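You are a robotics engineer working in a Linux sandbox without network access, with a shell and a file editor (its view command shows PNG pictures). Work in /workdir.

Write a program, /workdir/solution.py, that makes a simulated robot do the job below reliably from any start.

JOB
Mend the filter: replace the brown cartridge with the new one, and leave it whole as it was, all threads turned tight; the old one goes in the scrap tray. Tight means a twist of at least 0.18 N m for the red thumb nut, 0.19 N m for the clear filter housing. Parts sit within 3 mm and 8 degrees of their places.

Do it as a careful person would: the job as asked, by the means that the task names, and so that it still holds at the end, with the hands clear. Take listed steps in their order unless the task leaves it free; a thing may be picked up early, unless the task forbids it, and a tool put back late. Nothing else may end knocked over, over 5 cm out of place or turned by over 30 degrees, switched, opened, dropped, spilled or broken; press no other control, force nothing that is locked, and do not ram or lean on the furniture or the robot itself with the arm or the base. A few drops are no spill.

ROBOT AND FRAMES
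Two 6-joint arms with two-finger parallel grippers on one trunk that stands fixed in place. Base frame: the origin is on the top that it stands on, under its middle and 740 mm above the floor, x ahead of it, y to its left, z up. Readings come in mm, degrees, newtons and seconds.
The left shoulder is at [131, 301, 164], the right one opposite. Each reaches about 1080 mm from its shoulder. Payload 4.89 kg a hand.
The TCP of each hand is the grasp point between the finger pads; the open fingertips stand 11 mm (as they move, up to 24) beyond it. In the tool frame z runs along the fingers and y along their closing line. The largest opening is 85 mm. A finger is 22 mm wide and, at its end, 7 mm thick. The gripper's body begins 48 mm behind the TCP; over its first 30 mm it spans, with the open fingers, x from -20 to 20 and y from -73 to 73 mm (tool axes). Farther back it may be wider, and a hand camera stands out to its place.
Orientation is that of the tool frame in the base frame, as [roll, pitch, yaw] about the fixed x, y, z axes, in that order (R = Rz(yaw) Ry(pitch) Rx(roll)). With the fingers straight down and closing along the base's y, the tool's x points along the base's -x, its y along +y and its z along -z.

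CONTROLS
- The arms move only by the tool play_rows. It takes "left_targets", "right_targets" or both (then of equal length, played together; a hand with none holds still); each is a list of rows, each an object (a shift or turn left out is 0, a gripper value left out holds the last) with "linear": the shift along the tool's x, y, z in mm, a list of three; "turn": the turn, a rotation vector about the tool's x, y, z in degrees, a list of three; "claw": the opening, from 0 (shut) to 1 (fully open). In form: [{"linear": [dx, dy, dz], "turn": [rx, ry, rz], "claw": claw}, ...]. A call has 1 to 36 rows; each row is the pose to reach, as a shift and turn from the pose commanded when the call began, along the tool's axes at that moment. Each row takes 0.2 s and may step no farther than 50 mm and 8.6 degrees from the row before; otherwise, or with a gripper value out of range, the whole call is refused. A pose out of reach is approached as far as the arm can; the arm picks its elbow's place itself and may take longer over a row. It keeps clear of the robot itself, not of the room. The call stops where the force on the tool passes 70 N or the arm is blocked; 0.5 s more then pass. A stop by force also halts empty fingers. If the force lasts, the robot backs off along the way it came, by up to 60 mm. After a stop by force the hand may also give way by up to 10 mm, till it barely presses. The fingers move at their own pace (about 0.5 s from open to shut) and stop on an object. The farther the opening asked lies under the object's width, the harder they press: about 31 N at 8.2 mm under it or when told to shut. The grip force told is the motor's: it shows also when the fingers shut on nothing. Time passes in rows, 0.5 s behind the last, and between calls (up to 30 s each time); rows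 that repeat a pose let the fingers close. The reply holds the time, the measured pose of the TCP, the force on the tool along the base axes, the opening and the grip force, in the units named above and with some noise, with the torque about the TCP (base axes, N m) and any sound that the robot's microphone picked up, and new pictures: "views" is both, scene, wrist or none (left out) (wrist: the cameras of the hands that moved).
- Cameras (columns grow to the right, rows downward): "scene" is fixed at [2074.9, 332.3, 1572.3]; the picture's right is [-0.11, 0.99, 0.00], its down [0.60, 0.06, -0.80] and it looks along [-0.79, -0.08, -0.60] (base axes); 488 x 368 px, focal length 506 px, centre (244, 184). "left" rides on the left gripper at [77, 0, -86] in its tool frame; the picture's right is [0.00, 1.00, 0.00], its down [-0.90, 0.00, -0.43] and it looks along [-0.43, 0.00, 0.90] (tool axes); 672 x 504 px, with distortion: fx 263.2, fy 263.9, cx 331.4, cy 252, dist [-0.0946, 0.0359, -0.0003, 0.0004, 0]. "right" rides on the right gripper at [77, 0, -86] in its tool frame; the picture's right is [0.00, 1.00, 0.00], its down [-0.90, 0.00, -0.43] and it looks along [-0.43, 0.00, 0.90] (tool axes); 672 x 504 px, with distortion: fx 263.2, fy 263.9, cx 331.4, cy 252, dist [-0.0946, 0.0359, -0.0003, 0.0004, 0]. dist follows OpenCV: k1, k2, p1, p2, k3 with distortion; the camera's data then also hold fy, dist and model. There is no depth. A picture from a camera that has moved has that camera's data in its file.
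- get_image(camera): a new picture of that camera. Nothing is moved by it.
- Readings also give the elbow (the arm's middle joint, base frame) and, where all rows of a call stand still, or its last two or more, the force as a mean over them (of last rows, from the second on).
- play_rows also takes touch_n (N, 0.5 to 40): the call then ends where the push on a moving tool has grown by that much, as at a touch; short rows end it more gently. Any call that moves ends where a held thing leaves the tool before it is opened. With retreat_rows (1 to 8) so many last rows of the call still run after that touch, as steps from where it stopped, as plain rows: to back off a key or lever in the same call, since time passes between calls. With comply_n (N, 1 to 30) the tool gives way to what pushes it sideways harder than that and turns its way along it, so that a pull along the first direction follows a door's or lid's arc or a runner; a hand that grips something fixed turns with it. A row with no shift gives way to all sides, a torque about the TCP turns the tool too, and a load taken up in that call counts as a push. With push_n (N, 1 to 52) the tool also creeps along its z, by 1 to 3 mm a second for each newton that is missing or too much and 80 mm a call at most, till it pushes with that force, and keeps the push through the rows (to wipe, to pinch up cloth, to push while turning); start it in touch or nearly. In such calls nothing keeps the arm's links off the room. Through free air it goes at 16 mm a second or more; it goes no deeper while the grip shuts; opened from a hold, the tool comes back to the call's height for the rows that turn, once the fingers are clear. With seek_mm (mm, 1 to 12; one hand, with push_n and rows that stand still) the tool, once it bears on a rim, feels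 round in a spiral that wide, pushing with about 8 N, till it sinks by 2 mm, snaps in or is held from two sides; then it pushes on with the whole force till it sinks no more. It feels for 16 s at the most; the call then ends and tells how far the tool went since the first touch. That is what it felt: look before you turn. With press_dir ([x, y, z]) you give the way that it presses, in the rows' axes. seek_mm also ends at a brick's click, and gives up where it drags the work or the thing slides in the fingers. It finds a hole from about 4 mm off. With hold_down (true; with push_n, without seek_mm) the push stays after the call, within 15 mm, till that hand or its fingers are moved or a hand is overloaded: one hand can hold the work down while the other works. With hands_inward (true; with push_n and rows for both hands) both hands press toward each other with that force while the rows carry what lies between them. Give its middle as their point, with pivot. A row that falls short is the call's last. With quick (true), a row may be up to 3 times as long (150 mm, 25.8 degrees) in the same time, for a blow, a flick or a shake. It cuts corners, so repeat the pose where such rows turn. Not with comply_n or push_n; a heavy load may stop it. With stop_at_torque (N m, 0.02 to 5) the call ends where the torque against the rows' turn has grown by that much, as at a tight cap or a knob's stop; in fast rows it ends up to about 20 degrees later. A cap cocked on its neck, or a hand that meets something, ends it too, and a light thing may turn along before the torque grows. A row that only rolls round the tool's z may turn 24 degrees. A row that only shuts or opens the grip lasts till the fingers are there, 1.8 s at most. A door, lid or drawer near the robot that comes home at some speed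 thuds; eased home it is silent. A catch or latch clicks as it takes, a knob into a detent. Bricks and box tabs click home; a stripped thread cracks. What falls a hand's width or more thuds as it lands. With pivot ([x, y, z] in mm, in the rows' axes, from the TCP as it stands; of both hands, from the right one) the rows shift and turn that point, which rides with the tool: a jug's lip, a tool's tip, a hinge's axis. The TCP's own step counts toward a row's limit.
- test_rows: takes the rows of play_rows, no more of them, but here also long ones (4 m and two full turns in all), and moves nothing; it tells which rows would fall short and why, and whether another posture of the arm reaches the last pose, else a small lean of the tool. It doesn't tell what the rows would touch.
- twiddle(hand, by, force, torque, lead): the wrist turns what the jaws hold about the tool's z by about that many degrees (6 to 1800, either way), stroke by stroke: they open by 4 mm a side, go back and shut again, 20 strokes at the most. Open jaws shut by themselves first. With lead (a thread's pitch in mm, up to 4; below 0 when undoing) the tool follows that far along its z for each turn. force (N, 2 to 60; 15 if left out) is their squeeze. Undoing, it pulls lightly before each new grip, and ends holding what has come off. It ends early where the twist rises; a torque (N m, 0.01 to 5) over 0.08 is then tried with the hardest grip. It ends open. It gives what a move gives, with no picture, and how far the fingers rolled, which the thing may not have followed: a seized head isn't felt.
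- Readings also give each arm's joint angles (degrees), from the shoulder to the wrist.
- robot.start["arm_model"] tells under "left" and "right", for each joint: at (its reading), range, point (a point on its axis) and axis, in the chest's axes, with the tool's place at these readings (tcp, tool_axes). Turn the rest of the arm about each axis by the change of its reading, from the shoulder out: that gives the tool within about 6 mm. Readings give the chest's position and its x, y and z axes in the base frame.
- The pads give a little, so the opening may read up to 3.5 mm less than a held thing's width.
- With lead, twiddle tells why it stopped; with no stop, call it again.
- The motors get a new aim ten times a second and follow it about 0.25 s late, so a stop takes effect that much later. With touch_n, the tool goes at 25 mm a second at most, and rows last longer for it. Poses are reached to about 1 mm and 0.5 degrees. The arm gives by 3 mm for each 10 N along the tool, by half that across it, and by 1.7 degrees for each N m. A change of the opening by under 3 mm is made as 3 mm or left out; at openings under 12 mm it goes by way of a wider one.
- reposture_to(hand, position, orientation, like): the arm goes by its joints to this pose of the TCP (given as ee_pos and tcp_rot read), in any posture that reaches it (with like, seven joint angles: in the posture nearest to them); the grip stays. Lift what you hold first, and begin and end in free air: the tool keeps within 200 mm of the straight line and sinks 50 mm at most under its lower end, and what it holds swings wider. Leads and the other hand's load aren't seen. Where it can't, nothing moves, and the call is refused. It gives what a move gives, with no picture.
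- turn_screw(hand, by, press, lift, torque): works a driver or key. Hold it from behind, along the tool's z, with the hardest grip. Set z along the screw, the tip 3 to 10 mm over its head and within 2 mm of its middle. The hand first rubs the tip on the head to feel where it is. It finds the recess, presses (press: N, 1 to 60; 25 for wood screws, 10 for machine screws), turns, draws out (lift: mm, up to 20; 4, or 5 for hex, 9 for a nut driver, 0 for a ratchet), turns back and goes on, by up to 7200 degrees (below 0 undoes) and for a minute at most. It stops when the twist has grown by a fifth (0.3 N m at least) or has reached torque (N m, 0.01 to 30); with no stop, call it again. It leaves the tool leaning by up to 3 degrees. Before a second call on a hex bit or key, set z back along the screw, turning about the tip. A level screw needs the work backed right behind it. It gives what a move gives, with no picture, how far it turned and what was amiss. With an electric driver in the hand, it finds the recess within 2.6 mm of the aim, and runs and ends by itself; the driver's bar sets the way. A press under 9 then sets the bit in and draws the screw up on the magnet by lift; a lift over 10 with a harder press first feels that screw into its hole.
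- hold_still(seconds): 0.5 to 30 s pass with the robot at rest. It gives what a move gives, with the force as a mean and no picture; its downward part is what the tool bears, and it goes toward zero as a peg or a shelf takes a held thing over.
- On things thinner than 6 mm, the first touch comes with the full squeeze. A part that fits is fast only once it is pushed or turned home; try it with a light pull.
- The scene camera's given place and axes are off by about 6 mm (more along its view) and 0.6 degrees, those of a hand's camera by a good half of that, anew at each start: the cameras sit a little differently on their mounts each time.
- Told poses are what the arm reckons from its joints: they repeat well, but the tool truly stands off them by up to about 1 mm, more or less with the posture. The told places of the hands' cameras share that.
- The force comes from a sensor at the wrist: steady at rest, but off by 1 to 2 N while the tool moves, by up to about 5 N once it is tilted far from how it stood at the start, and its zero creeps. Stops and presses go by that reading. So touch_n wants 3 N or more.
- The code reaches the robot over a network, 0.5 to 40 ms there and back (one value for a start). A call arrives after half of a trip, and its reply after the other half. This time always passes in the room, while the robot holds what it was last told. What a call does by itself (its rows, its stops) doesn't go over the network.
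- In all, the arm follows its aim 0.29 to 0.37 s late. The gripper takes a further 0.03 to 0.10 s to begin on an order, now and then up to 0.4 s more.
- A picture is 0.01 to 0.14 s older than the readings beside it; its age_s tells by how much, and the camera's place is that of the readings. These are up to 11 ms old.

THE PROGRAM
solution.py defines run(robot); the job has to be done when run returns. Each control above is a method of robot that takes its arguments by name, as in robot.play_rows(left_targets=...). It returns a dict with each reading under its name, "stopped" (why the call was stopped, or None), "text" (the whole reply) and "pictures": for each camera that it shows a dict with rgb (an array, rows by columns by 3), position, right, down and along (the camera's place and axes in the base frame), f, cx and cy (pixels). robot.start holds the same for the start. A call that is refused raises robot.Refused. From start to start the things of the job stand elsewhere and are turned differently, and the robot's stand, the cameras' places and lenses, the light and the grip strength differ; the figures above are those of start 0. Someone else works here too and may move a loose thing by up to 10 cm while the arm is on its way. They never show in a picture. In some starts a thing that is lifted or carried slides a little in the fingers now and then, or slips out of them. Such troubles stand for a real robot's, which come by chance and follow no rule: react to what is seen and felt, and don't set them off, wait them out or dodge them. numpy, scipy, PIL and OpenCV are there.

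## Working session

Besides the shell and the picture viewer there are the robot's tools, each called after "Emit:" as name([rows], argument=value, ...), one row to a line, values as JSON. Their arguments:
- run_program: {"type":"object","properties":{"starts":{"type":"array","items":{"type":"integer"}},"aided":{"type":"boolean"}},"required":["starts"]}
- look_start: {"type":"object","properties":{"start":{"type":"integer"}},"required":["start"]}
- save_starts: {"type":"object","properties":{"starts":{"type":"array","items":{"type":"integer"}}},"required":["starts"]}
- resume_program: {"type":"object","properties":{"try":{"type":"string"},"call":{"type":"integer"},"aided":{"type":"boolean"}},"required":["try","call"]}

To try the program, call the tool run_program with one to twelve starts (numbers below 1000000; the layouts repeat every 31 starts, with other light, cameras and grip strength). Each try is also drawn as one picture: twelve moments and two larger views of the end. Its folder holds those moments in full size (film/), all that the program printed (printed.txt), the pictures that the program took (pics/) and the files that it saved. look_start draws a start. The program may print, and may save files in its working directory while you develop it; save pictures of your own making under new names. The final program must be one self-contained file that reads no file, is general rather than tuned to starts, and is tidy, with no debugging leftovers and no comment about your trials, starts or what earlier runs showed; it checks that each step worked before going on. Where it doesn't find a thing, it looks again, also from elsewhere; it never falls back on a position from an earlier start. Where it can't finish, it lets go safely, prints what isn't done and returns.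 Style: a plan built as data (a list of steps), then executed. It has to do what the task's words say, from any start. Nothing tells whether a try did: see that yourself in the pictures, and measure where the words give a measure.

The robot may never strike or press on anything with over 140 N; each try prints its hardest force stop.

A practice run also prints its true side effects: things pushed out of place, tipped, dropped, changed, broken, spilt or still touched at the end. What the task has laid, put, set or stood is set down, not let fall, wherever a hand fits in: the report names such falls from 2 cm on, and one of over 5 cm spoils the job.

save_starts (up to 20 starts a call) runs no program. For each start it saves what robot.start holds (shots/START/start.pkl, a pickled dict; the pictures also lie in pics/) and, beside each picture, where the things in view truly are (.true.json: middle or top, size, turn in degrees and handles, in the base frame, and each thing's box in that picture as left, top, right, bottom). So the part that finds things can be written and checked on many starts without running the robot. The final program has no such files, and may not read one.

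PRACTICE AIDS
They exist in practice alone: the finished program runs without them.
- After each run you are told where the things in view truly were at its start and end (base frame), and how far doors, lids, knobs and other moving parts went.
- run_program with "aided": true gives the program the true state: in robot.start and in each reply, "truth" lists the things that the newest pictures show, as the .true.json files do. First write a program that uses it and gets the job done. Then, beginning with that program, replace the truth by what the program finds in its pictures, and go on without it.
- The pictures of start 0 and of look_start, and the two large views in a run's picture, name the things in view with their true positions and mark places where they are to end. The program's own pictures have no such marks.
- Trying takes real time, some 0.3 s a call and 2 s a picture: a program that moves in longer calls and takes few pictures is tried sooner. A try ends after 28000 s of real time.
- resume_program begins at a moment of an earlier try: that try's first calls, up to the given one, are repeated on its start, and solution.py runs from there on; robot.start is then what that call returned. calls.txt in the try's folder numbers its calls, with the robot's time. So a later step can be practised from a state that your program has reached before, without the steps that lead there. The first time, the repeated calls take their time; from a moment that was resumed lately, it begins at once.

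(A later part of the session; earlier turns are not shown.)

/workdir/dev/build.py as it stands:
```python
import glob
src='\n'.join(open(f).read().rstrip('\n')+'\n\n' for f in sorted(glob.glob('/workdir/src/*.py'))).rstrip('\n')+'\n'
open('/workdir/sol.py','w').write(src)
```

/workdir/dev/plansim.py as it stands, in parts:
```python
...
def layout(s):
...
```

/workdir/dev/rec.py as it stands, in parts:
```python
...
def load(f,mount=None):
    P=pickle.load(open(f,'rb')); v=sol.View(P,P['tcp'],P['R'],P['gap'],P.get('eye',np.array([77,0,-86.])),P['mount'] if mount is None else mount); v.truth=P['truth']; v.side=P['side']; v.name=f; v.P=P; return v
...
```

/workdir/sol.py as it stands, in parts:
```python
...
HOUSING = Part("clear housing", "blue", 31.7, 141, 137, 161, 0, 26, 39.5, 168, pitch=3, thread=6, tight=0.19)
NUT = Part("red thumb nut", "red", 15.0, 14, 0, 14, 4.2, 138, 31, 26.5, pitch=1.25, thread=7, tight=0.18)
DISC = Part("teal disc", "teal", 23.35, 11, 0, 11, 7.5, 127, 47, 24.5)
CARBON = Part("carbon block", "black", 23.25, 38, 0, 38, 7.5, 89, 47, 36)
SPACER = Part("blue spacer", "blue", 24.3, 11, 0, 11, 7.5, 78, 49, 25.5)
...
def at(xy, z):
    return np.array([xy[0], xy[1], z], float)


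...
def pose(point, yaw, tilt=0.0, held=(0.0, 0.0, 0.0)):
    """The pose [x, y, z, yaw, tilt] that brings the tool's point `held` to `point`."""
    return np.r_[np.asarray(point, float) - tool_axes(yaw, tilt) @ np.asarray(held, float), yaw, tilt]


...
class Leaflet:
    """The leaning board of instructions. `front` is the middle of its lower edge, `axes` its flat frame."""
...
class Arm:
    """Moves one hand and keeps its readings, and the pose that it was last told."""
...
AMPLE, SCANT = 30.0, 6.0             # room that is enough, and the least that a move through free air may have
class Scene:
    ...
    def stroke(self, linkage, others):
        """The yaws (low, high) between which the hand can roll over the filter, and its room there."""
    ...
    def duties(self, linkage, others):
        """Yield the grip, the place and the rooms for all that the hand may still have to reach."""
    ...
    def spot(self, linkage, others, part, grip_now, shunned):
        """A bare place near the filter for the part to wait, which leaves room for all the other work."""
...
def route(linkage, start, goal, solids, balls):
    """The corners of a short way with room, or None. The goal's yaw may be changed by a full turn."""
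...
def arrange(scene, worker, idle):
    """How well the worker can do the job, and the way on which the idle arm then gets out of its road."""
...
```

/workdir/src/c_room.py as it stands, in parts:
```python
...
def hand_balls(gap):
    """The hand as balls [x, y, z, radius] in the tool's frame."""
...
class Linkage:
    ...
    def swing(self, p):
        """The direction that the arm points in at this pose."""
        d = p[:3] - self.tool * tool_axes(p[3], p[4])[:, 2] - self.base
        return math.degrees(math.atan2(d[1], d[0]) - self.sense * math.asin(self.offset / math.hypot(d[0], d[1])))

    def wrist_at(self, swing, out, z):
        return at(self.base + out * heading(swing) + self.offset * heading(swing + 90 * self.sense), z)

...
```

```bash
cd /workdir; cat src/0_head.py src/a_geom.py src/g_plan.py
```

```text
"""Mend the water filter: take it apart, swap the cartridge, and screw it together again.

Lengths are in mm, angles in degrees. A hand's pose is [x, y, z, yaw, tilt], see tool_axes.
"""
import itertools
import math
from contextlib import suppress
from dataclasses import dataclass, replace

import cv2
import numpy as np
from scipy.ndimage import gaussian_filter1d
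from scipy.optimize import least_squares
from scipy.spatial.transform import Rotation


class Trouble(Exception):
    """A step did not work out."""


@dataclass(frozen=True)
class Part:
    """A round part and a way to grip it. Heights are taken from its underside."""
    name: str
    colour: str
    radius: float
    face: float             # height of its round top face
    wall: float             # height at which the wall under that face begins
    height: float
    bore: float             # radius of the hole in its face, or 0
    seat: float             # where its underside is when it is on the filter, over the table
    width: float            # between the fingers
    grip: float             # height of the point on its axis that the fingers aim at
    depth: float = 0.0      # how far beyond the TCP that point lies
    tilt: float = 0.0       # lean of the hand, for parts that sit too low on the rod for the palm
    slack: float = 18.0     # how much wider than the part the fingers open
    lift: float = 70.0      # how high it is lifted off the table before it is carried
    pitch: float = 0.0      # of its thread
    thread: float = 0.0     # how far over its seat it rests before it is turned
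    tight: float = 0.0      # the twist asked for, N m

    @property
    def opening(self):
        return self.width + self.slack

    @property
    def leeway(self):
        """How far from its seat it may seem to be, and yet not be caught on the rod's shoulder or end."""
        return 3.0 if self.thread else min(12.0, (ROD_SHOULDER - self.seat) / 2)

    @property
    def held(self):
        """The middle of its underside in the frame of the tool that holds it."""
        return tool_axes(0, self.tilt).T @ (-self.grip * UP) + [0, 0, self.depth]

    def odd_grips(self):
        """Grips by its upper end with the fingertips, for places where the usual one has no room."""
        for tilt in (0, 8, -8, 16, -16, 25, -25, 40):
            grip = max(self.height - 6, 9 + abs(tilt) / 5)
            if grip <= self.height:
                yield replace(self, grip=grip, depth=fingertip(self.width) - 7, tilt=tilt, slack=10, lift=22)

    def righting_grips(self, middle, yaw):
        """For the part on its side, top toward `yaw`: grips with which the hand can stand it up, and their poses."""
        if self.bore:
            ways = itertools.product((yaw, yaw + 180), [(0.6 * self.height, self.width)], (60, 45, -45))
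        else:
            holds = [(h, 2 * self.radius) for h in (95, 70, 120)] + [(self.height - 10, self.width)]
            ways = itertools.product([yaw], holds, (60, 75, 90, -60, -75))
        for top, (grip, width), tilt in ways:
            lift = max(self.lift, self.height - grip + 35)
            yield (replace(self, grip=grip, width=width, depth=11, tilt=tilt, lift=lift),
                   pose(middle + (grip - self.height / 2) * heading(top), top + 180 * (tilt < 0),
                        tilt - math.copysign(90, tilt), (0, 0, 11)))

    def shifting_grips(self, middle, yaw):
        """For a short part on its side: grips with which it can only be moved as it lies, and their poses."""
        lump = replace(self, radius=math.hypot(self.radius, self.height / 2), face=2 * self.radius,
                       height=2 * self.radius, grip=self.radius, depth=14, slack=12)
        for turn, tilt in itertools.product(range(0, 360, 90) if self.bore else (), (0, 20, -20)):
            yield (replace(lump, width=self.height if turn % 180 else self.width, tilt=tilt),
                   pose(middle, yaw + turn, tilt, (0, 0, lump.depth)))


HOUSING = Part("clear housing", "blue", 31.7, 141, 137, 161, 0, 26, 39.5, 168, pitch=3, thread=6, tight=0.19)
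NUT = Part("red thumb nut", "red", 15.0, 14, 0, 14, 4.2, 138, 31, 26.5, pitch=1.25, thread=7, tight=0.18)
DISC = Part("teal disc", "teal", 23.35, 11, 0, 11, 7.5, 127, 47, 24.5)
CARBON = Part("carbon block", "black", 23.25, 38, 0, 38, 7.5, 89, 47, 36)
SPACER = Part("blue spacer", "blue", 24.3, 11, 0, 11, 7.5, 78, 49, 25.5)
OLD = Part("brown cartridge", "brown", 23.4, 40, 0, 40, 7.5, 38, 47, 28, depth=10, tilt=30)
NEW = Part("new cartridge", "white", 23.4, 40, 0, 40, 7.5, 38, 47, 28, depth=10, tilt=30)

OPEN = 85.0                          # the widest opening of the fingers
ROD_SHOULDER, ROD_TOP = 135.0, 150.0
PLATE = (77.0, 53.0, 26.0)           # the filter's base: half length, half width, height
INLET = (-49.0, 62.0, 14.0)          # in the base's own frame
TAP = ((60.0, 34.0), (126.0, 54.0), 120.0)   # foot, mouth, height
TRAY = (75.0, 60.0, 35.0)            # half length, half width, height
TRAY_FLOOR = 4.0
LEAFLET = (420.0, 193.0, 265.0)      # width, depth of its foot, height
LEAFLET_LEAN = 26.8
LEAFLET_PROPS = (80.0, 180.0, -17.0, 216.0)  # inset from its ends; foot, lean and length of their back edge
# --------------------------------------------------------------------------- geometry

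UP = np.array([0.0, 0.0, 1.0])


def unit(v):
    v = np.asarray(v, float)
    return v / np.maximum(np.linalg.norm(v, axis=-1, keepdims=True), 1e-9)


def heading(deg):
    return np.array([math.cos(math.radians(deg)), math.sin(math.radians(deg)), 0.0])


def wrap(deg):
    return (deg + 180.0) % 360.0 - 180.0


def at(xy, z):
    return np.array([xy[0], xy[1], z], float)


def apart(a, b):
    return math.hypot(a[0] - b[0], a[1] - b[1])


def tool_axes(yaw, tilt):
    """Tool frame(s): the camera's side faces `yaw`, the fingers lean by `tilt` toward it."""
    yaw, tilt = np.broadcast_arrays(np.radians(yaw), np.radians(tilt))
    c, s, ct, st = np.cos(yaw), np.sin(yaw), np.cos(tilt), np.sin(tilt)
    return np.stack([np.stack([c * ct, s * ct, st], -1), np.stack([s, -c, 0 * c], -1),
                     np.stack([c * st, s * st, -ct], -1)], -1)


def pose(point, yaw, tilt=0.0, held=(0.0, 0.0, 0.0)):
    """The pose [x, y, z, yaw, tilt] that brings the tool's point `held` to `point`."""
    return np.r_[np.asarray(point, float) - tool_axes(yaw, tilt) @ np.asarray(held, float), yaw, tilt]


def raised(p, dz):
    return p + [0.0, 0.0, dz, 0.0, 0.0]


def between(a, b, mm, deg):
    """Poses from a to b, both included, in steps of at most `mm` and `deg`."""
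    d = b - a
    n = max(1, math.ceil(np.linalg.norm(d[:3]) / mm), math.ceil(math.hypot(d[3], d[4]) / deg))
    return a + np.linspace(0, 1, n + 1)[:, None] * d


def fingertip(gap):
    """How far the fingertips stand beyond the TCP at this opening."""
    return math.sqrt(57.15 ** 2 - (gap / 2 - 4.6) ** 2) - 32.8
# --------------------------------------------------------------------------- the plan

ATTEMPTS = 6
PLAN = [
    ("look round", Job.survey),
    ("measure the leaflet", Job.measure_leaflet),
    ("choose the working arm", Job.choose_arm),
    ("measure the filter", Job.measure_filter),
    ("unscrew the housing and set it aside", Job.move, HOUSING, Job.aside),
    ("measure the nut", Job.measure_nut),
    ("unscrew the nut and set it aside", Job.move, NUT, Job.aside),
    ("set the disc aside", Job.move, DISC, Job.aside),
    ("set the carbon block aside", Job.move, CARBON, Job.aside),
    ("set the spacer aside", Job.move, SPACER, Job.aside),
    ("put the brown cartridge in the scrap tray", Job.move, OLD, Job.into_tray),
    ("put the new cartridge on", Job.move, NEW, Job.onto_rod),
    ("put the spacer back", Job.move, SPACER, Job.onto_rod),
    ("put the carbon block back", Job.move, CARBON, Job.onto_rod),
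    ("put the disc back", Job.move, DISC, Job.onto_rod),
    ("screw the nut on tight", Job.move, NUT, Job.onto_rod),
    ("screw the housing on tight", Job.move, HOUSING, Job.onto_rod),
    ("take the hand away", Job.withdraw),
]


def run(robot):
    job = Job(robot)
    for number, (name, step, *arguments) in enumerate(PLAN):
        try:
            job.perform(step, arguments)
        except Trouble as trouble:
            print(f"Stopped: {trouble}.")
            job.give_up()
            print("Not done:", "; ".join(entry[0] for entry in PLAN[number:]) + ".")
            return
        print("Done:", name)
```

```bash
cd /workdir; export OMP_NUM_THREADS=1; python3 dev/build.py; awk 'length>120' sol.py; time python3 /tmp/t1.py 2>&1 | tail -16; sed -n '/^class Leaflet/,/^def find_leaflet/p' src/b2_find.py
```

```text
3 394 (array([-197.,   94.,    0.]), 40, 223, np.True_)
6 44 (array([-197.,   94.,    0.]), 40, 223, np.True_)
9 355 (array([-198.,   93.,    0.]), 41, 222, np.True_)
[(array([222., -10.,  26.]), 2.003147602081299)]
44 (array([486., 181.,   0.]), 70) [(array([317., -68.,   0.]), 4.222163677215576), (array([55., 40.,  0.]), 0.12982282042503357), (array([149.,   5.,   0.]), 0.11576463282108307)]
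[np.float64(-247.76705097077763), np.float64(-11.495311058882827)]
[ 326. -613.  608.  120.    0.]
0.0 180.0 22.21073764977882
[222. -10. 330. 180.   0.] 27 3 False
[222. -10. 370.  90.  20.] 23 3 False
[222. -10. 330.   0.   0.] 27 3 False
[222. -10. 235.   0.   0.] 26 3 False
[222. -10. 250.  90.  25.] 19 3 False
[222. -10. 235.  90.   0.] 26 3 False
[222. -10. 235. 180.   0.] 26 3 False
start [71. 71. 71.  6. 71. 71. 71. 71. 71. 71. 71. 71. 71. 71. 71. 71. 71. 71. 71. 71. 71. 71. 71. 71. 71. 71. 71. 71. 71. 71. 71. 71. 71.]
class Leaflet:
    """The leaning board of instructions. `front` is the middle of its lower edge, `axes` its flat frame."""

    def __init__(self, front, yaw, half, sure):
        self.front, self.yaw, self.axes, self.half, self.sure = front, yaw, flat_axes(yaw), half, sure
        self.slope = self.leaning(LEAFLET_LEAN)
        self.length = LEAFLET[2] / math.cos(math.radians(LEAFLET_LEAN))

    def leaning(self, lean):
        """The frame of a plane that leans back so far: across, upward along it, and out of it."""
        sin, cos = math.sin(math.radians(lean)), math.cos(math.radians(lean))
        return self.axes @ np.array([[1, 0, 0], [0, sin, -cos], [0, cos, sin]])

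    def solids(self):
        """The board, its foot, and the back of the props between the two."""
        inset, heel, lean, length = LEAFLET_PROPS
        back = self.leaning(lean)
        return [block(self.front + self.slope[:, 1] * self.length / 2, self.slope, [self.half, self.length / 2, 6]),
                block(self.front + self.axes[:, 1] * LEAFLET[1] / 2, self.axes, [self.half, LEAFLET[1] / 2, 4]),
                block(self.front + self.axes[:, 1] * heel + back[:, 1] * length / 2, back,
                      [self.half - inset, length / 2, 2])]

    def outlooks(self):
        """Yield sets of poses, close together, from which a hand's camera sees the whole board."""
        for bearing, out in itertools.product((0, -30, 30), (400, 520)):
            yaw = self.yaw + 90 + bearing
            yield np.array([pose(self.front - out * heading(yaw) + side * heading(yaw + 90) + z * UP, yaw, 55)
                            for side, z in ((0, 450), (40, 450), (20, 490))])

    def hides(self, eye, points):
        a, b = (eye - self.front) @ self.slope, (points - self.front) @ self.slope
        share = a[2] / np.where(np.abs(a[2] - b[..., 2]) < 1e-6, 1e-6, a[2] - b[..., 2])
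        hit = a + share[..., None] * (b - a)
        return ((share > 0) & (share < 1.02) & (np.abs(hit[..., 0]) < self.half)
                & (hit[..., 1] > 0) & (hit[..., 1] < self.length))


def find_leaflet(points):
real	0m41.506s
user	0m38.241s
sys	0m0.820s
```

```bash
cd /workdir; export OMP_NUM_THREADS=1
cat > dev/plansim2.py <<'EOF'
"""offline test of arm choice + first looks on the true layouts, with measured leaflets, perturbed. usage: seed layouts..."""
import sys; sys.path[:0]=['/workdir','/workdir/dev']
import json, time, types
from plansim import *
np.set_printoptions(precision=0,suppress=True,linewidth=200)
LF=json.load(open('dev/leafs.json'))
seed=int(sys.argv[1])
for s in map(int,sys.argv[2:]):
    rng=np.random.default_rng(seed*100+s)
    t0=time.time(); st,S=layout(s)
    if str(s) in LF:
        x,y,yaw,half=LF[str(s)]; S.leaflet=Leaflet(np.array([x,y,0.]),yaw,half,True)
    if seed:
        L=S.leaflet; S.leaflet=Leaflet(L.front+np.r_[rng.uniform(-6,6,2),0],L.yaw+rng.uniform(-2,2),L.half+rng.uniform(-3,8),True)
    R=types.SimpleNamespace(start=dict(st,stopped=None)); A=[Arm(R,sd) for sd in ('left','right')]
    for a in A:
        sw=a.linkage.swing(a.told)+(rng.uniform(-6,6) if seed else 0)
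        W0=a.linkage.wrist_at(sw,480,700); W=a.linkage.wrist_at(sw,400,745)
        a.told=pose(W,180+math.degrees(math.atan2(W0[1],W0[0]+400)),50,(0,0,-a.linkage.tool))
    opts=[(arrange(S,w,i),w,i) for w,i in (A,A[::-1])]
    (sc,way),w,i=max(opts,key=lambda o:o[0][0])
    if way is None: print(s,'NO WAY',[o[0][0] for o in opts],flush=True); continue
    sw=i.linkage.swing(i.told); i.told=way[-1]; others=i.linkage.solids(i.told)
    low,high,room=S.stroke(w.linkage,others); mid=(low+high)/2
    print(s,w.side,np.array([o[0][0] for o in opts]),'idle swing %.0f->%.0f'%(sw,i.linkage.swing(i.told)),'stroke',np.array([low,high,room]),end=' looks ')
    solids=S.solids()+others; balls=hand_balls(70); n=0
    for yaw,tilt,z in ((high, 0, 330), (mid, 20, 370), (low, 0, 330), (low, 0, 235), (mid, 25, 250),(mid, 0, 235), (high, 0, 235)):
        g=pose(at(S.axis,z),yaw,tilt)
        if w.linkage.room(g[None],solids,balls)[0]>SCANT:
            r=route(w.linkage,w.told,g,solids,balls)
            if r: n+=1; w.told=r[-1]
    print(n,end=' ')
    del S.place[HOUSING]
    for p in (HOUSING,NUT,DISC,CARBON,SPACER):
        S.place.pop(p,None)
        try: S.place[p]=S.spot(w.linkage,others,p,p,[])
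        except Trouble as e: print('NOSPOT',end='')
    print(' rooms',np.array([r.max() for p,f,r in S.duties(w.linkage,others)]),'%.0fs'%(time.time()-t0),flush=True)
EOF
(python3 dev/plansim2.py 0 3 24 0 1 2 4 5 6 7 8 9 10 11 12 13 14 > /tmp/ps_a.txt 2>&1 &) ; timeout 570 python3 dev/plansim2.py 0 15 16 17 18 19 20 21 22 23 25 26 27 28 29 30 > /tmp/ps_b.txt 2>&1; cat /tmp/ps_a.txt /tmp/ps_b.txt
```

```text
3 right [-345.  -12.] idle swing -4->60 stroke [160. 340.  36.] looks 7  rooms [43. 54. 42. 64. 43. 51. 42. 42. 22.] 21s
24 right [-118.  -14.] idle swing -9->90 stroke [ 80. 260.  36.] looks 7  rooms [50. 54. 37. 52. 37. 41. 41. 32. 21.] 25s
0 right [-43. -12.] idle swing 31->90 stroke [160. 340.  36.] looks 7  rooms [43. 54. 44. 64. 39. 37. 47. 53. 21.] 22s
1 right [-29. -22.] idle swing -34->60 stroke [190. 370.  36.] looks 7  rooms [22. 40. 36. 64. 54. 38. 46. 42. 23.] 24s
2 right [-25. -21.] idle swing -9->60 stroke [160. 340.  36.] looks 7  rooms [28. 30. 43. 64. 37. 31. 47. 44. 22.] 23s
4 left [-15. -26.] idle swing 16->-120 stroke [ 40. 220.  36.] looks 7  rooms [53. 54. 45. 64. 41. 38. 57. 39. 18.] 25s
5 right [-50. -40.] idle swing -30->60 stroke [170. 350.  36.] looks 7  rooms [16. 52. 12. 64. 42. 31. 41. 44. 23.] 66s
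6 right [-14. -13.] idle swing 5->120 stroke [100. 280.  36.] looks 7  rooms [40. 46. 68. 64. 37. 49. 37. 39. 22.] 25s
7 left [-11. -19.] idle swing -39->-120 stroke [  0. 180.  36.] looks 6  rooms [49. 54. 45. 64. 45. 31. 49. 42. 23.] 29s
8 right [-39. -37.] idle swing 16->90 stroke [100. 280.  36.] looks 7  rooms [38. 52.  6. 43. 37. 39. 45. 46. 23.] 35s
9 right [-376.  -10.] idle swing 8->60 stroke [160. 340.  36.] looks 7  rooms [57. 54. 43. 64. 38. 43. 44. 53. 22.] 28s
10 left [-44. -50.] idle swing -23->-150 stroke [  0. 180.  36.] looks 7  rooms [54. 54.  3. 64. 43. 44. 44. 37. 23.] 26s
11 right [-23. -16.] idle swing 35->120 stroke [110. 290.  36.] looks 7  rooms [47. 44. 46. 37. 44. 40. 49. 46. 18.] 29s
15 left [ -25. -349.] idle swing 1->-60 stroke [ 40. 220.  36.] looks 7  rooms [19. 44. 32. 64. 39. 36. 36. 29. 22.] 40s
16 left [-22. -23.] idle swing -25->-120 stroke [310. 490.  24.] looks 7  rooms [42. 36. 34. 64. 44. 38. 42. 39. 23.] 36s
17 right [-14. -12.] idle swing 25->120 stroke [100. 280.  36.] looks 7  rooms [48. 54. 45. 64. 39. 32. 35. 36. 23.] 36s
18 left [-31. -75.] idle swing 0->-90 stroke [330. 510.  31.] looks 7  rooms [20. 19. 51. 31. 37. 36. 51. 37. 21.] 21s
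19 left [-10. -20.] idle swing 27->-0 stroke [ 40. 220.  36.] looks 7  rooms [48. 54. 48. 65. 35. 44. 47. 41. 23.] 18s
20 right [-55. -30.] idle swing -38->60 stroke [170. 350.  36.] looks 7  rooms [16. 52. 24. 64. 34. 37. 41. 64. 22.] 34s
21 right [-11. -10.] idle swing 21->60 stroke [160. 340.  36.] looks 5  rooms [43. 54. 69. 64. 48. 33. 43. 37. 23.] 26s
22 right [-14. -12.] idle swing 19->120 stroke [100. 280.  36.] looks 7  rooms [48. 54. 43. 64. 46. 47. 45. 36. 23.] 22s
23 left [-14. -20.] idle swing -38->-120 stroke [  0. 180.  36.] looks 6  rooms [49. 54. 35. 64. 43. 50. 39. 44. 23.] 22s
25 right [-27. -15.] idle swing 16->120 stroke [110. 290.  36.] looks 7  rooms [47. 44. 38. 34. 37. 40. 46. 41. 22.] 27s
26 right [-446.  -11.] idle swing 41->120 stroke [160. 340.  36.] looks 7  rooms [43. 54. 58. 64. 35. 43. 43. 42. 22.] 25s
27 left [-14. -18.] idle swing 4->-120 stroke [ 40. 220.  36.] looks 7  rooms [53. 54. 62. 64. 41. 47. 42. 43. 18.] 27s
28 left [-12. -17.] idle swing 12->0 stroke [  0. 180.  36.] looks 7  rooms [52. 54. 37. 64. 43. 42. 55. 46. 22.] 28s
29 left [-10. -10.] idle swing -2->-90 stroke [ 40. 220.  36.] looks 7  rooms [53. 54. 56. 64. 44. 40. 42. 51. 22.] 26s
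30 right [-13. -12.] idle swing 11->150 stroke [100. 280.  36.] looks 7  rooms [47. 54. 47. 58. 39. 45. 41. 54. 23.] 24s
```

```bash
cd /workdir; export OMP_NUM_THREADS=1; sleep 45; cat /tmp/ps_a.txt | tail -3; (python3 dev/plansim2.py 1 $(seq 0 30) > /tmp/ps_1.txt 2>&1 &); ls runs/029_start318 | head; cat runs/029_start318/printed.txt; grep -n "" runs/029_start318/calls.txt | wc -l; head -5 runs/029_start318/calls.txt; cat dev/lspics.py
```

```text
10 left [-44. -50.] idle swing -23->-150 stroke [  0. 180.  36.] looks 7  rooms [54. 54.  3. 64. 43. 44. 44. 37. 23.] 26s
11 right [-23. -16.] idle swing 35->120 stroke [110. 290.  36.] looks 7  rooms [47. 44. 46. 37. 44. 40. 49. 46. 18.] 29s
12 right [-133.  -30.] idle swing -35->60 stroke [170. 350.  36.] looks 7  rooms [16. 52. 26. 64. 25. 50. 44. 31. 22.] 69s
calls.txt
film
film.png
pics
printed.txt
solution.py
Done: look round
Done: measure the leaflet
Done: choose the working arm
Done: measure the filter
Done: unscrew the housing and set it aside
Done: measure the nut
Done: unscrew the nut and set it aside
Done: set the disc aside
Done: set the carbon block aside
Done: set the spacer aside
Trouble: the brown cartridge did not come to stand.
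Trouble: the brown cartridge did not come to stand.
Done: put the brown cartridge in the scrap tray
Done: put the new cartridge on
Done: put the spacer back
Done: put the carbon block back
Done: put the disc back
Done: screw the nut on tight
Done: screw the housing on tight
Done: take the hand away
487
1 1.8 s play_rows
2 1.8 s get_image
3 3.5 s play_rows
4 3.5 s get_image
5 5.2 s play_rows
import sys,glob; sys.path[:0]=['/workdir','/workdir/dev']
import json, numpy as np, math
fs=sorted(glob.glob(sys.argv[1]+'/pics/*.json'))[3:]
a=np.radians(25.3); T=np.array([[0,1,0],[-np.cos(a),0,-np.sin(a)],[-np.sin(a),0,np.cos(a)]]).T
for f in fs[int(sys.argv[2]):int(sys.argv[3]) if len(sys.argv)>3 else None]:
    P=json.load(open(f)); R=np.stack([P[k] for k in('right','down','along')],1)@T.T; t=P['position']-R@[77,0,-86]
    print(f.split('/')[-1][:5],'(%.0f %.0f %.0f y%.0f t%.0f)'%(*t,math.degrees(math.atan2(R[0,1],-R[1,1])),math.degrees(math.atan2(R[2,0],-R[2,2]))),end='; ')
print()
```

```bash
cd /workdir; export OMP_NUM_THREADS=1; python3 dev/lspics.py runs/029_start318 30 62; echo; python3 dev/lspics.py runs/029_start320 30 62; cat runs/029_start320/printed.txt | grep -n -B1 -A1 Trouble; cat dev/vw.py
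```

```text
254_l (270 -120 109 y-140 t-0); 265_l (370 -120 96 y-140 t-0); 270_l (371 -120 97 y-140 t-0); 281_l (119 -212 112 y-100 t30); 283_l (138 -235 113 y-180 t30); 286_l (138 -234 69 y-180 t30); 292_l (171 255 109 y90 t30); 295_l (171 254 64 y90 t30); 298_l (109 255 113 y70 t30); 304_l (108 255 128 y70 t30); 306_l (108 255 107 y70 t30); 314_l (122 -234 111 y-20 t30); 320_l (122 -233 111 y-20 t30); 325_l (321 108 108 y160 t30); 334_l (233 105 208 y-110 t30); 338_l (232 106 75 y-110 t30); 342_l (372 -119 97 y-140 t-0); 351_l (230 100 196 y-80 t-0); 355_l (231 101 104 y-80 t-0); 359_l (271 -120 107 y-140 t-0); 368_l (231 100 207 y-90 t-0); 372_l (231 99 126 y-90 t-0); 375_l (172 -58 94 y-150 t-0); 384_l (230 101 196 y-90 t-0); 388_l (231 100 152 y-90 t-0); 393_l (111 141 97 y-160 t0); 402_l (231 100 197 y-150 t-0); 489_l (230 100 165 y-170 t-0); 492_l (309 261 238 y-140 t-0); 501_l (231 100 339 y-170 t-0); 537_l (230 100 195 y-155 t-0); 

252_l (119 119 110 y-170 t-0); 263_l (300 -239 96 y-130 t0); 269_l (300 -239 97 y-130 t0); 280_l (260 60 111 y160 t30); 285_l (260 60 111 y160 t30); 291_l (98 -33 71 y-20 t-8); 295_l (97 -32 261 y-20 t15); 298_l (97 -33 72 y-10 t-8); 322_l (361 -20 120 y10 t-8); 327_l (362 -20 70 y10 t-8); 332_l (364 -20 107 y-180 t30); 340_l (120 -126 207 y100 t30); 345_l (121 -127 76 y100 t30); 349_l (301 -240 96 y-130 t0); 358_l (120 -120 197 y-130 t-0); 362_l (120 -121 105 y-130 t-0); 366_l (119 118 107 y-170 t0); 375_l (120 -120 207 y-130 t-0); 379_l (120 -121 126 y-130 t-0); 382_l (-21 -220 95 y160 t-0); 390_l (120 -121 195 y-140 t-0); 395_l (121 -120 152 y-140 t-0); 400_l (199 -220 98 y-90 t-0); 408_l (120 -119 197 y-100 t0); 496_l (120 -120 165 y150 t-0); 499_l (302 -121 239 y170 t0); 508_l (120 -121 339 y150 t-0); 544_l (120 -120 195 y165 t-0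); 
11-Done: put the brown cartridge in the scrap tray
12:Trouble: the new cartridge is not where it was.
13-Done: put the new cartridge on
import sys, pickle, cv2, numpy as np
# usage: vw.py out cols scale [x0,y0,x1,y1] files...
out,cols,sc=sys.argv[1],int(sys.argv[2]),float(sys.argv[3]); fs=sys.argv[4:]; crop=None
if ',' in fs[0]: crop=[int(x) for x in fs[0].split(',')]; fs=fs[1:]
ims=[]
for f in fs:
    im=cv2.cvtColor(pickle.load(open(f,'rb'))['rgb'],cv2.COLOR_RGB2BGR) if f.endswith('pkl') else cv2.imread(f)
    if crop: im=im[crop[1]:crop[3],crop[0]:crop[2]]
    im=cv2.resize(im,None,fx=sc,fy=sc,interpolation=cv2.INTER_CUBIC if sc>1 else cv2.INTER_AREA)
    if ims and im.shape!=ims[0].shape: im=cv2.resize(im,ims[0].shape[1::-1])
    cv2.putText(im,f.split('/')[-1][:-4],(3,14),0,0.5,(0,255,255),1)
    ims.append(im)
while len(ims)%cols: ims.append(np.zeros_like(ims[0]))
cv2.imwrite(out,np.vstack([np.hstack(ims[i:i+cols]) for i in range(0,len(ims),cols)]))
```

View /workdir/runs/029_start318/film.png

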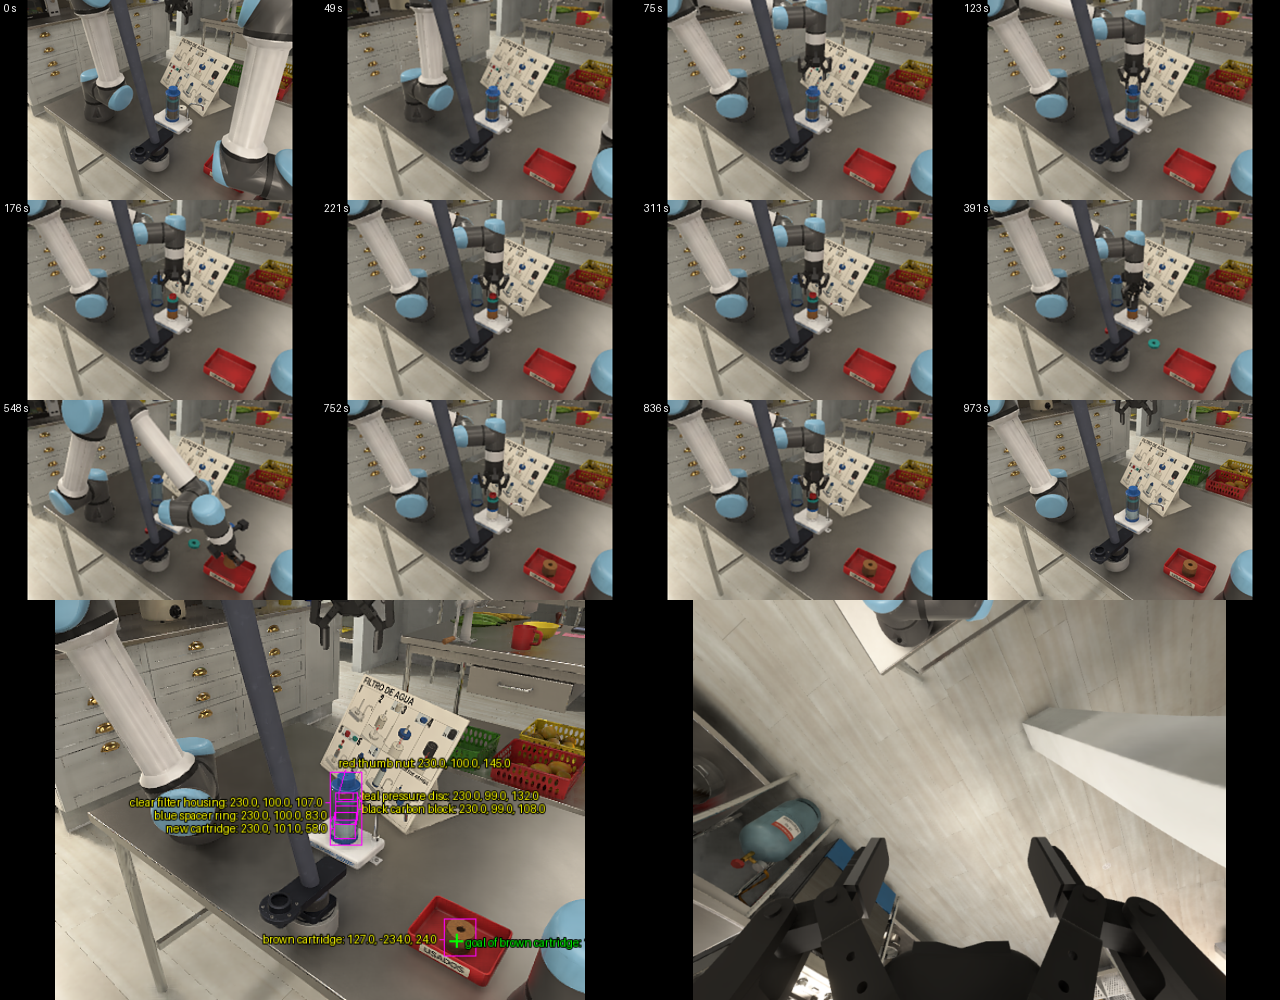

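```bash
cd /workdir; R=runs/029_start318/pics; python3 dev/vw.py /tmp/a.png 3 0.65 $R/281_left.png $R/283_left.png $R/286_left.png $R/292_left.png $R/295_left.png $R/298_left.png $R/304_left.png $R/306_left.png $R/314_left.png; sed -n 225,275p runs/029_start318/calls.txt | tr '\n' ';'
```

```text
225 441.8 s play_rows;226 443.4 s play_rows;227 443.5 s get_image;228 445.4 s play_rows;229 448.4 s play_rows;230 449.5 s play_rows;231 453.1 s play_rows;232 453.1 s get_image;233 455.7 s play_rows;234 458.4 s play_rows;235 459.2 s play_rows;236 460.9 s play_rows;237 464.4 s play_rows;238 466.3 s play_rows;239 472.3 s play_rows;240 475.7 s play_rows;241 477.4 s play_rows;242 477.4 s get_image;243 482.6 s play_rows;244 482.6 s get_image;245 485.3 s play_rows;246 487.0 s play_rows;247 487.1 s get_image;248 490.9 s play_rows;249 494.4 s play_rows;250 498.4 s play_rows;251 499.9 s play_rows;252 499.9 s get_image;253 502.8 s play_rows;254 504.6 s play_rows;255 504.6 s get_image;256 509.1 s play_rows;257 513.0 s play_rows;258 513.1 s get_image;259 515.6 s play_rows;260 518.3 s play_rows;261 519.8 s play_rows;262 523.2 s play_rows;263 523.2 s get_image;264 524.8 s play_rows;265 524.9 s get_image;266 526.6 s play_rows;267 530.1 s play_rows;268 531.8 s play_rows;269 535.4 s play_rows;270 539.0 s play_rows;271 542.7 s play_rows;272 544.5 s play_rows;273 544.6 s get_image;274 547.6 s play_rows;275 550.7 s play_rows;
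```

View /tmp/a.png

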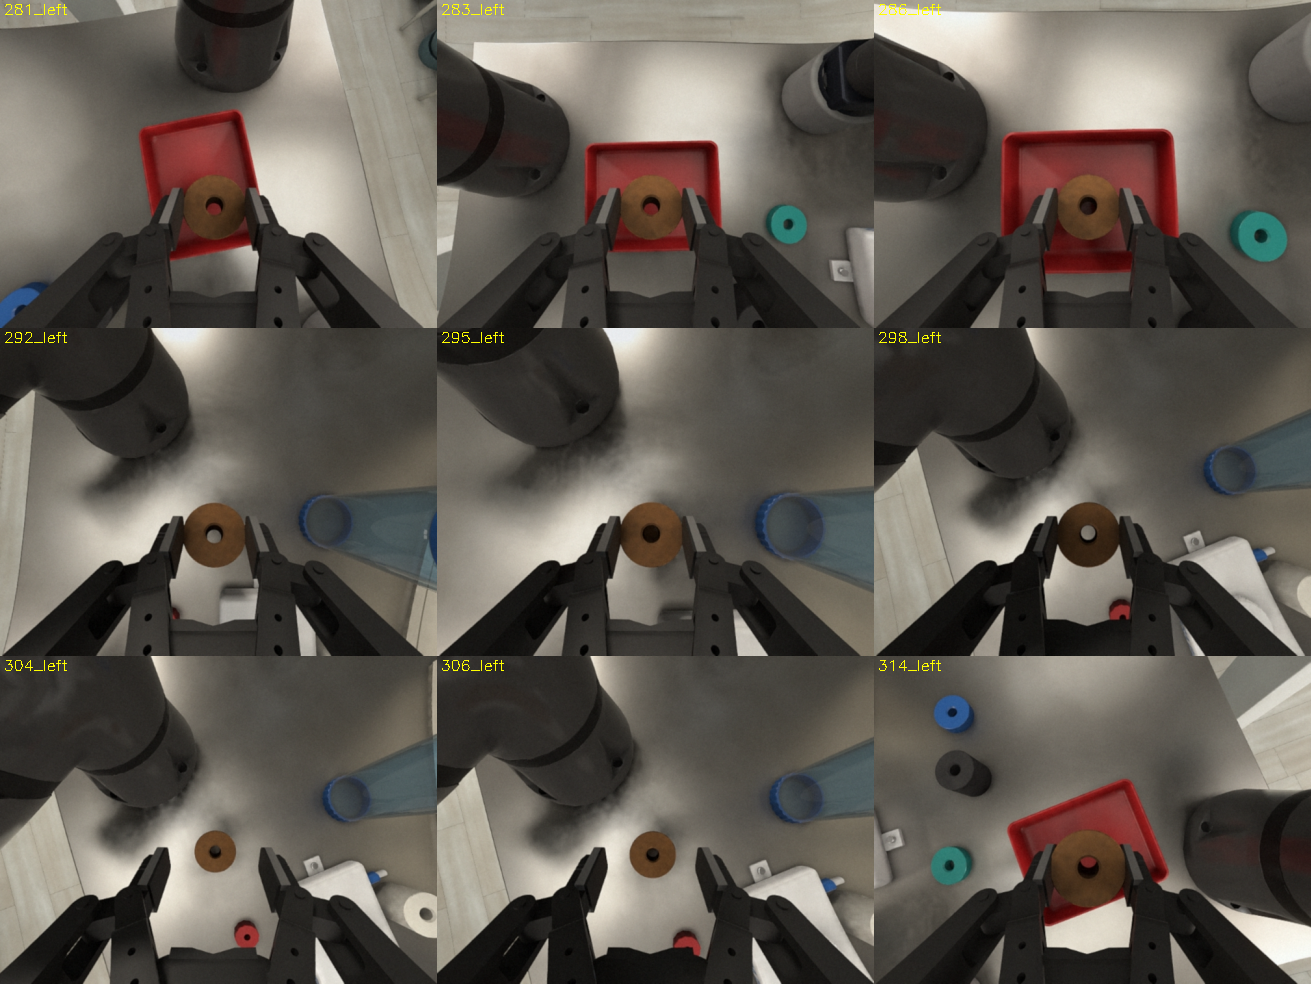

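```bash
cd /workdir; export OMP_NUM_THREADS=1; cat src/b1_view.py; sed -n '1,/^class Leaflet/p' src/b2_find.py; cat dev/rec.py
```

```text
# --------------------------------------------------------------------------- pictures

class View:
    """A hand's picture. `eye` is the camera's told place on the tool, `mount` its shift and turn (rad) from there."""

    def __init__(self, picture, tcp, axes, gap, eye, mount):
        self.rgb, self.tcp, self.tool, self.gap = picture["rgb"], tcp, axes, gap
        self.told = tcp + axes @ eye, np.stack([picture[k] for k in ("right", "down", "along")], 1)
        self.lens = np.array([[picture["f"], 0, picture["cx"]], [0, picture["fy"], picture["cy"]], [0, 0, 1.0]])
        self.dist = np.array(picture["dist"], float)
        self.colour = cv2.GaussianBlur(self.rgb.astype(np.float32), (0, 0), 0.7)
        self.remount(mount)
        self.clear = np.pad(np.ones(np.subtract(self.rgb.shape[:2], 8), np.float32), 4)
        self.hide_hand()
        spread, top = np.ptp(self.colour, axis=2), self.colour.max(2)
        grey = self.colour[(spread < 0.3 * top) & (top > 50) & (top < 240)]
        cast = np.median(grey / grey.mean(1, keepdims=True), 0) if len(grey) else np.ones(3, np.float32)
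        self.hsv = cv2.cvtColor(self.colour / cast, cv2.COLOR_RGB2HSV)

    def remount(self, mount):
        self.eye = self.told[0] + self.told[1] @ mount[:3]
        self.axes = self.told[1] @ Rotation.from_rotvec(mount[3:]).as_matrix()

    def pixels(self, points):
        c = (np.asarray(points, float) - self.eye) @ self.axes
        depth = np.maximum(c[..., 2], 1e-3)
        x, y = np.clip(c[..., 0] / depth, -9, 9), np.clip(c[..., 1] / depth, -9, 9)
        k1, k2, p1, p2, k3 = self.dist
        r = x * x + y * y
        x, y = x * k + 2 * p1 * x * y + p2 * (r + 2 * x * x), y * k + p1 * (r + 2 * y * y) + 2 * p2 * x * y
        return np.stack([self.lens[0, 0] * x + self.lens[0, 2], self.lens[1, 1] * y + self.lens[1, 2]], -1)

    def rays(self, pixels):
        flat = cv2.undistortPointsIter(np.asarray(pixels, float).reshape(-1, 1, 2), self.lens, self.dist, None, None,
                                       (cv2.TERM_CRITERIA_COUNT, 20, 0)).reshape(-1, 2)
        return unit(np.c_[flat, np.ones(len(flat))] @ self.axes.T)

    def on_level(self, pixels, z):
        rays = self.rays(pixels)
        return self.eye + rays * ((z - self.eye[2]) / np.minimum(rays[:, 2:], -1e-3))

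    @staticmethod
    def sample(pixels, image):
        shape = pixels.shape[:-1]
        uv = pixels.reshape(len(pixels), -1, 2).astype(np.float32)
        out = cv2.remap(image, uv[..., 0], uv[..., 1], cv2.INTER_LINEAR, borderMode=cv2.BORDER_REPLICATE)
        return out.reshape(shape + out.shape[2:])

    def shows(self, points):
        """Which points lie in the picture and are not hidden by the hand itself."""
        return self.sample(self.pixels(points), self.clear) > 0.99

    def hide(self, points):
        """Take the pixels behind a convex body out of use."""
        hull = cv2.convexHull(np.clip(self.pixels(points), -3000, 3000).astype(np.int32))
        cv2.fillConvexPoly(self.clear, hull, 0.0)

    def hide_hand(self):
        tip, y = fingertip(self.gap), self.gap / 2
        boxes = [([-20, -75, -70], [20, 75, -46])]
        for s in (-1, 1):
            for half, y0, y1, z0, z1 in ((11, y, y + 8, tip - 38, tip), (11, y + 6, y + 14, tip - 38, tip - 5),
                                         (20, y - 5, y + 36, -50, tip - 36), (20, 8, 78, -70, tip - 52)):
                boxes.append(([-half, min(s * y0, s * y1), z0], [half, max(s * y0, s * y1), z1]))
        for low, high in boxes:
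            corners = np.array(list(itertools.product(*np.linspace(np.subtract(low, 1.5), np.add(high, 1.5), 3).T)))
            self.hide(self.tcp + corners @ self.tool.T)

    def hide_part(self, part, foot):
        self.hide(np.array([foot + (part.radius + 3) * heading(a) + z * UP
                            for a in range(0, 360, 20) for z in (0, part.height)]))

    def likeness(self, colour):
        """How well each pixel fits a named colour, from 0 to 1."""
        hue, saturation, value = np.moveaxis(self.hsv, -1, 0)
        ramp = lambda x, a, b: np.clip((x - a) / (b - a), 0, 1)
        if colour == "white":
            return ramp(saturation, 0.3, 0.2) * ramp(value, 45, 75)
        if colour == "black":
            return ramp(saturation * value, 35, 20) * ramp(value, 115, 85)
        middle, spread, least = {"blue": (217, 20, 0.5), "red": (358, 14, 0.5), "teal": (175, 20, 0.4),
                                 "brown": (28, 12, 0.35)}[colour]
        return (ramp(np.abs(wrap(hue - middle)), spread + 8, spread) * ramp(saturation, least - 0.12, least)
                * ramp(value, 15, 30))


def textured_points(views):
    """Points in space, from corners that are followed through pictures taken a short way apart."""
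    greys = [cv2.cvtColor(v.rgb, cv2.COLOR_RGB2GRAY) for v in views]
    corners = cv2.goodFeaturesToTrack(greys[0], 2500, 0.004, 3)
    if corners is None:
        return np.zeros((0, 3))
    tracks, good = [corners[:, 0]], True
    for view, grey in zip(views[1:], greys[1:]):
        best, least = np.zeros_like(tracks[0]), np.full(len(corners), np.inf)
        for level in (0, 130, 240):
            guess = view.pixels(views[0].on_level(tracks[0], level)).astype(np.float32).reshape(-1, 1, 2)
            found, ok, error = cv2.calcOpticalFlowPyrLK(greys[0], grey, corners, guess, winSize=(11, 11), maxLevel=2,
                                                        flags=cv2.OPTFLOW_USE_INITIAL_FLOW)
            error = np.where(ok[:, 0] > 0, error[:, 0], np.inf)
            best[error < least], least = found[error < least, 0], np.minimum(error, least)
        tracks.append(best)
        good &= least < 25
    across = [np.eye(3) - r[:, :, None] * r[:, None] for r in (v.rays(t) for v, t in zip(views, tracks))]
    pull = sum(a @ v.eye for a, v in zip(across, views))
    points = np.linalg.solve(sum(across) + 1e-9 * np.eye(3), pull[..., None])[..., 0]
    for view, track in zip(views, tracks):
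        good &= (np.linalg.norm(view.pixels(points) - track, axis=1) < 0.6) & view.shows(points)
    return points[good]
# --------------------------------------------------------------------------- finding things

class Leaflet:
"""dev: record every picture with tool pose and truth; trace the job's calls"""
import pickle, sol, numpy as np, functools, time
N=[0]; TAG=['']; JOB=[None]; TRUE={}; HANDLED=set()
np.set_printoptions(precision=1,suppress=True,linewidth=200)
NAMES={'clear housing':'clear filter housing','red thumb nut':'red thumb nut','teal disc':'teal pressure disc','carbon block':'black carbon block','blue spacer':'blue spacer ring','brown cartridge':'brown cartridge','new cartridge':'new cartridge'}
def short(x):
    if isinstance(x,sol.Part): return x.name.split()[-1] if 'cartr' not in x.name else x.name.split()[0]
    if isinstance(x,np.ndarray): return str(x) if x.size<8 else 'arr'
    if isinstance(x,(float,np.floating)): return '%.2f'%x
    if isinstance(x,(list,tuple)): return '('+','.join(short(y) for y in x[:4])+')'
    if isinstance(x,sol.View): return 'v%d'%x.n
    if callable(x): return getattr(x,'__name__','f')
    if isinstance(x,(sol.Job,sol.Arm,sol.Scene,sol.Linkage,sol.Leaflet)): return ''
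    return str(x)
def true(part):
    t=TRUE.get(NAMES[part.name]); 
    return t and (t['centre'],t['tilt'],t['yaw'])
def install(rows=True):
    def look(self):
        rep=self.robot.get_image(camera=self.side); P=rep['pictures'][self.side]
        N[0]+=1; J=JOB[0]
        pickle.dump(dict(P,tcp=self.tcp,R=self.axes,gap=self.gap,side=self.side,mount=self.mount,eye=self.eye,told=self.told,truth=rep.get('truth'),load=J and J.loaded and J.part.name,held=J and J.held),open('v%03d%s.pkl'%(N[0],TAG[0]),'wb'))
        v=sol.View(P,self.tcp,self.axes,self.gap,self.eye,self.mount); v.n=N[0]; v.truth=rep.get('truth')
        for t in v.truth or []:
            o=TRUE.get(t['name']); key='centre' if 'centre' in t else 'top'
            if o and key in o and key in t and t['name'] not in HANDLED and np.linalg.norm(np.subtract(o[key],t[key]))>8: print('      moved',t['name'],o[key],'->',t[key],'tilt',t.get('tilt'),'v%d'%N[0])
            TRUE[t['name']]=t; HANDLED.discard(t['name']) if not (J and J.loaded and NAMES[J.part.name]==t['name']) else 0
        return v
    sol.Arm.look=look
    read=sol.Arm.read
    def rd(self,rep):
        read(self,rep); self.t=rep.get('t'); self.sq=rep[self.side+'_grasp_force']
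        i=rep['text'].lower().find('sound') if rep.get('text') else -1
        if i>=0 or 'heard' in (rep.get('text') or ''): print('      SOUND',self.t,rep['text'][max(i-20,0):i+120].replace('\n',' '))
    sol.Arm.read=rd
    play=sol.Arm.play
    def pl(self,poses,gap=None,**o):
        if JOB[0] and JOB[0].loaded: HANDLED.add(NAMES[JOB[0].part.name])
        try: r=play(self,poses,gap,**o)
        except sol.Trouble:
            print('        . t%.0f'%self.t,poses[-1],'at',self.tcp,'gap %.1f'%self.gap,'SLIP',self.stopped); raise
        if rows: print('        . t%.0f'%self.t,poses[-1],'at',self.tcp,'f',self.force,'tz %.2f gap %.1f sq %.0f'%(self.twist,self.gap,self.sq),*[f'{k[:5]}={v}' for k,v in o.items()],'' if r else 'STOP '+str(self.stopped)[:70])
        return r
    sol.Arm.play=pl
    init=sol.Job.__init__
    def ini(self,robot): init(self,robot); JOB[0]=self
    sol.Job.__init__=ini
    def wrap(owner,name,ind='  '):
        f=getattr(owner,name)
        @functools.wraps(f)
        def g(*a,**k):
            t0=time.process_time()
            try: r=f(*a,**k)
            except sol.Trouble as e: print(ind+name,'!!',e); raise
            P=[x for x in a if isinstance(x,sol.Part)]
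            print(ind+name,*[short(x) for x in a if short(x)],'->',short(r),'[%.0fs]'%(time.process_time()-t0) if time.process_time()-t0>3 else '',*(['TRUE',true(P[0])] if P and TRUE and owner is sol else []))
            return r
        setattr(owner,name,g)
    for n in ('calibrate','find_turn','arrange'): wrap(sol,n,'    ')
    wrap(sol.Scene,'spot','    '); wrap(sol.Job,'lower','    ')
    def tf(p):
        t=true(p); return t and (np.subtract(t[0],[0,0,p.height/2]),t[1])
    wrap(sol.Scene,'rise_on_rod','    ')
    for n in ('spy','spy_lying'):
        def mk(f,n):
            def g(self,view,part,*a):
                old=self.place.get(part); r=f(self,view,part,*a); t=tf(part); new=self.place.get(part)
                if part is JOB[0].part or (r and (old is None or sol.apart(old,new)>6)): print('    '+n,short(view),short(part),r,new,self.lying.get(part,''),'TRUE',t)
                return r
            return g
        setattr(sol.Scene,n,mk(getattr(sol.Scene,n),n))
    st=sol.Scene.spy_tray
    def tr(self,view,*a):
        r=st(self,view,*a); t=TRUE.get('filter scrap'); print('    tray',short(view),r,self.tray,'TRUE',t and (t['top'],t['yaw'])); return r
    sol.Scene.spy_tray=tr
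    mr=sol.measure_roughly
    def m(view,part,foot):
        r=mr(view,part,foot); print('    rough',short(view),short(part),'shift',(r[0]-foot),'agree %.2f'%r[1],'foot',r[0],'TRUE',tf(part)); return r
    sol.measure_roughly=m
    ol=sol.Job.over_lying
    def o2(self,foot):
        r=ol(self,foot); g=self.grip; print('    over_lying',foot,'grip %.0f w %.0f tilt %.0f r %.0f'%(g.grip,g.width,g.tilt,g.radius),self.arm.told,'->',r); return r
    sol.Job.over_lying=o2
    fl=sol.fallen
    def f2(*a):
        r=fl(*a); print('      fallen',*['%.2f %s %.0f;'%(a,b,c) for a,b,c in r[:3]]); return r
    sol.fallen=f2
    ml=sol.Job.scan
    def sc(self,*a):
        ml(self,*a); L=self.scene.leaflet; t=TRUE.get('leaflet'); print('    leaflet',L and (L.front+96.5*L.axes[:,1],'%.0f'%np.degrees(np.arctan2(*L.axes[1::-1,0])),'%.0f'%L.half,bool(L.sure)),'TRUE',t and (t['centre'],t['yaw']))
    sol.Job.scan=sc
    gf=sol.Job.go_over
    def go(self,foot):
        r=self.rooms(foot); gf(self,foot); print('    over',foot,'tilt',self.grip.tilt,'yaw %.0f'%self.arm.told[3],'room %.0f of %.0f'%(r[round(self.arm.told[3]/10)%36],r.max()))
    sol.Job.go_over=go
def logged(robot,rows=True):
    """run with all the detail in log.txt; print only a short summary"""
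    import sys, io, traceback
    out=sys.stdout; log=open('log.txt','w',buffering=1); sys.stdout=log
    try: install(rows); sol.run(robot)
    except Exception: traceback.print_exc(file=log)
    finally: sys.stdout=out; log.close()
    L=open('log.txt').read().splitlines()
    for l in [l for l in L if l.startswith(('Trouble','Stopped','Traceback')) or 'SLIP' in l or ' moved ' in l if 'on purpose' not in l and 'moved' not in l][:8]+L[-1:]: print(l.strip()[:130])
def load(f,mount=None):
    P=pickle.load(open(f,'rb')); v=sol.View(P,P['tcp'],P['R'],P['gap'],P.get('eye',np.array([77,0,-86.])),P['mount'] if mount is None else mount); v.truth=P['truth']; v.side=P['side']; v.name=f; v.P=P; return v
def load_png(f,gap=85.,mount=np.zeros(6)):
    """a View from a run's own picture (no truth)"""
    import json, cv2, os
    P=json.load(open(f[:-3]+'json')); P['rgb']=cv2.cvtColor(cv2.imread(f),cv2.COLOR_BGR2RGB); side=f[:-4].split('_')[-1]
    A=np.stack([P[k] for k in('right','down','along')],1); a=np.radians(25.3); T=np.array([[0,1,0],[-np.cos(a),0,-np.sin(a)],[-np.sin(a),0,np.cos(a)]]).T
    R=A@T.T; eye=np.array([77,0,-86.]); v=sol.View(P,np.array(P['position'])-R@eye,R,gap,eye,mount); v.name=f; v.n=int(os.path.basename(f)[:3]); v.side=side; return v
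```

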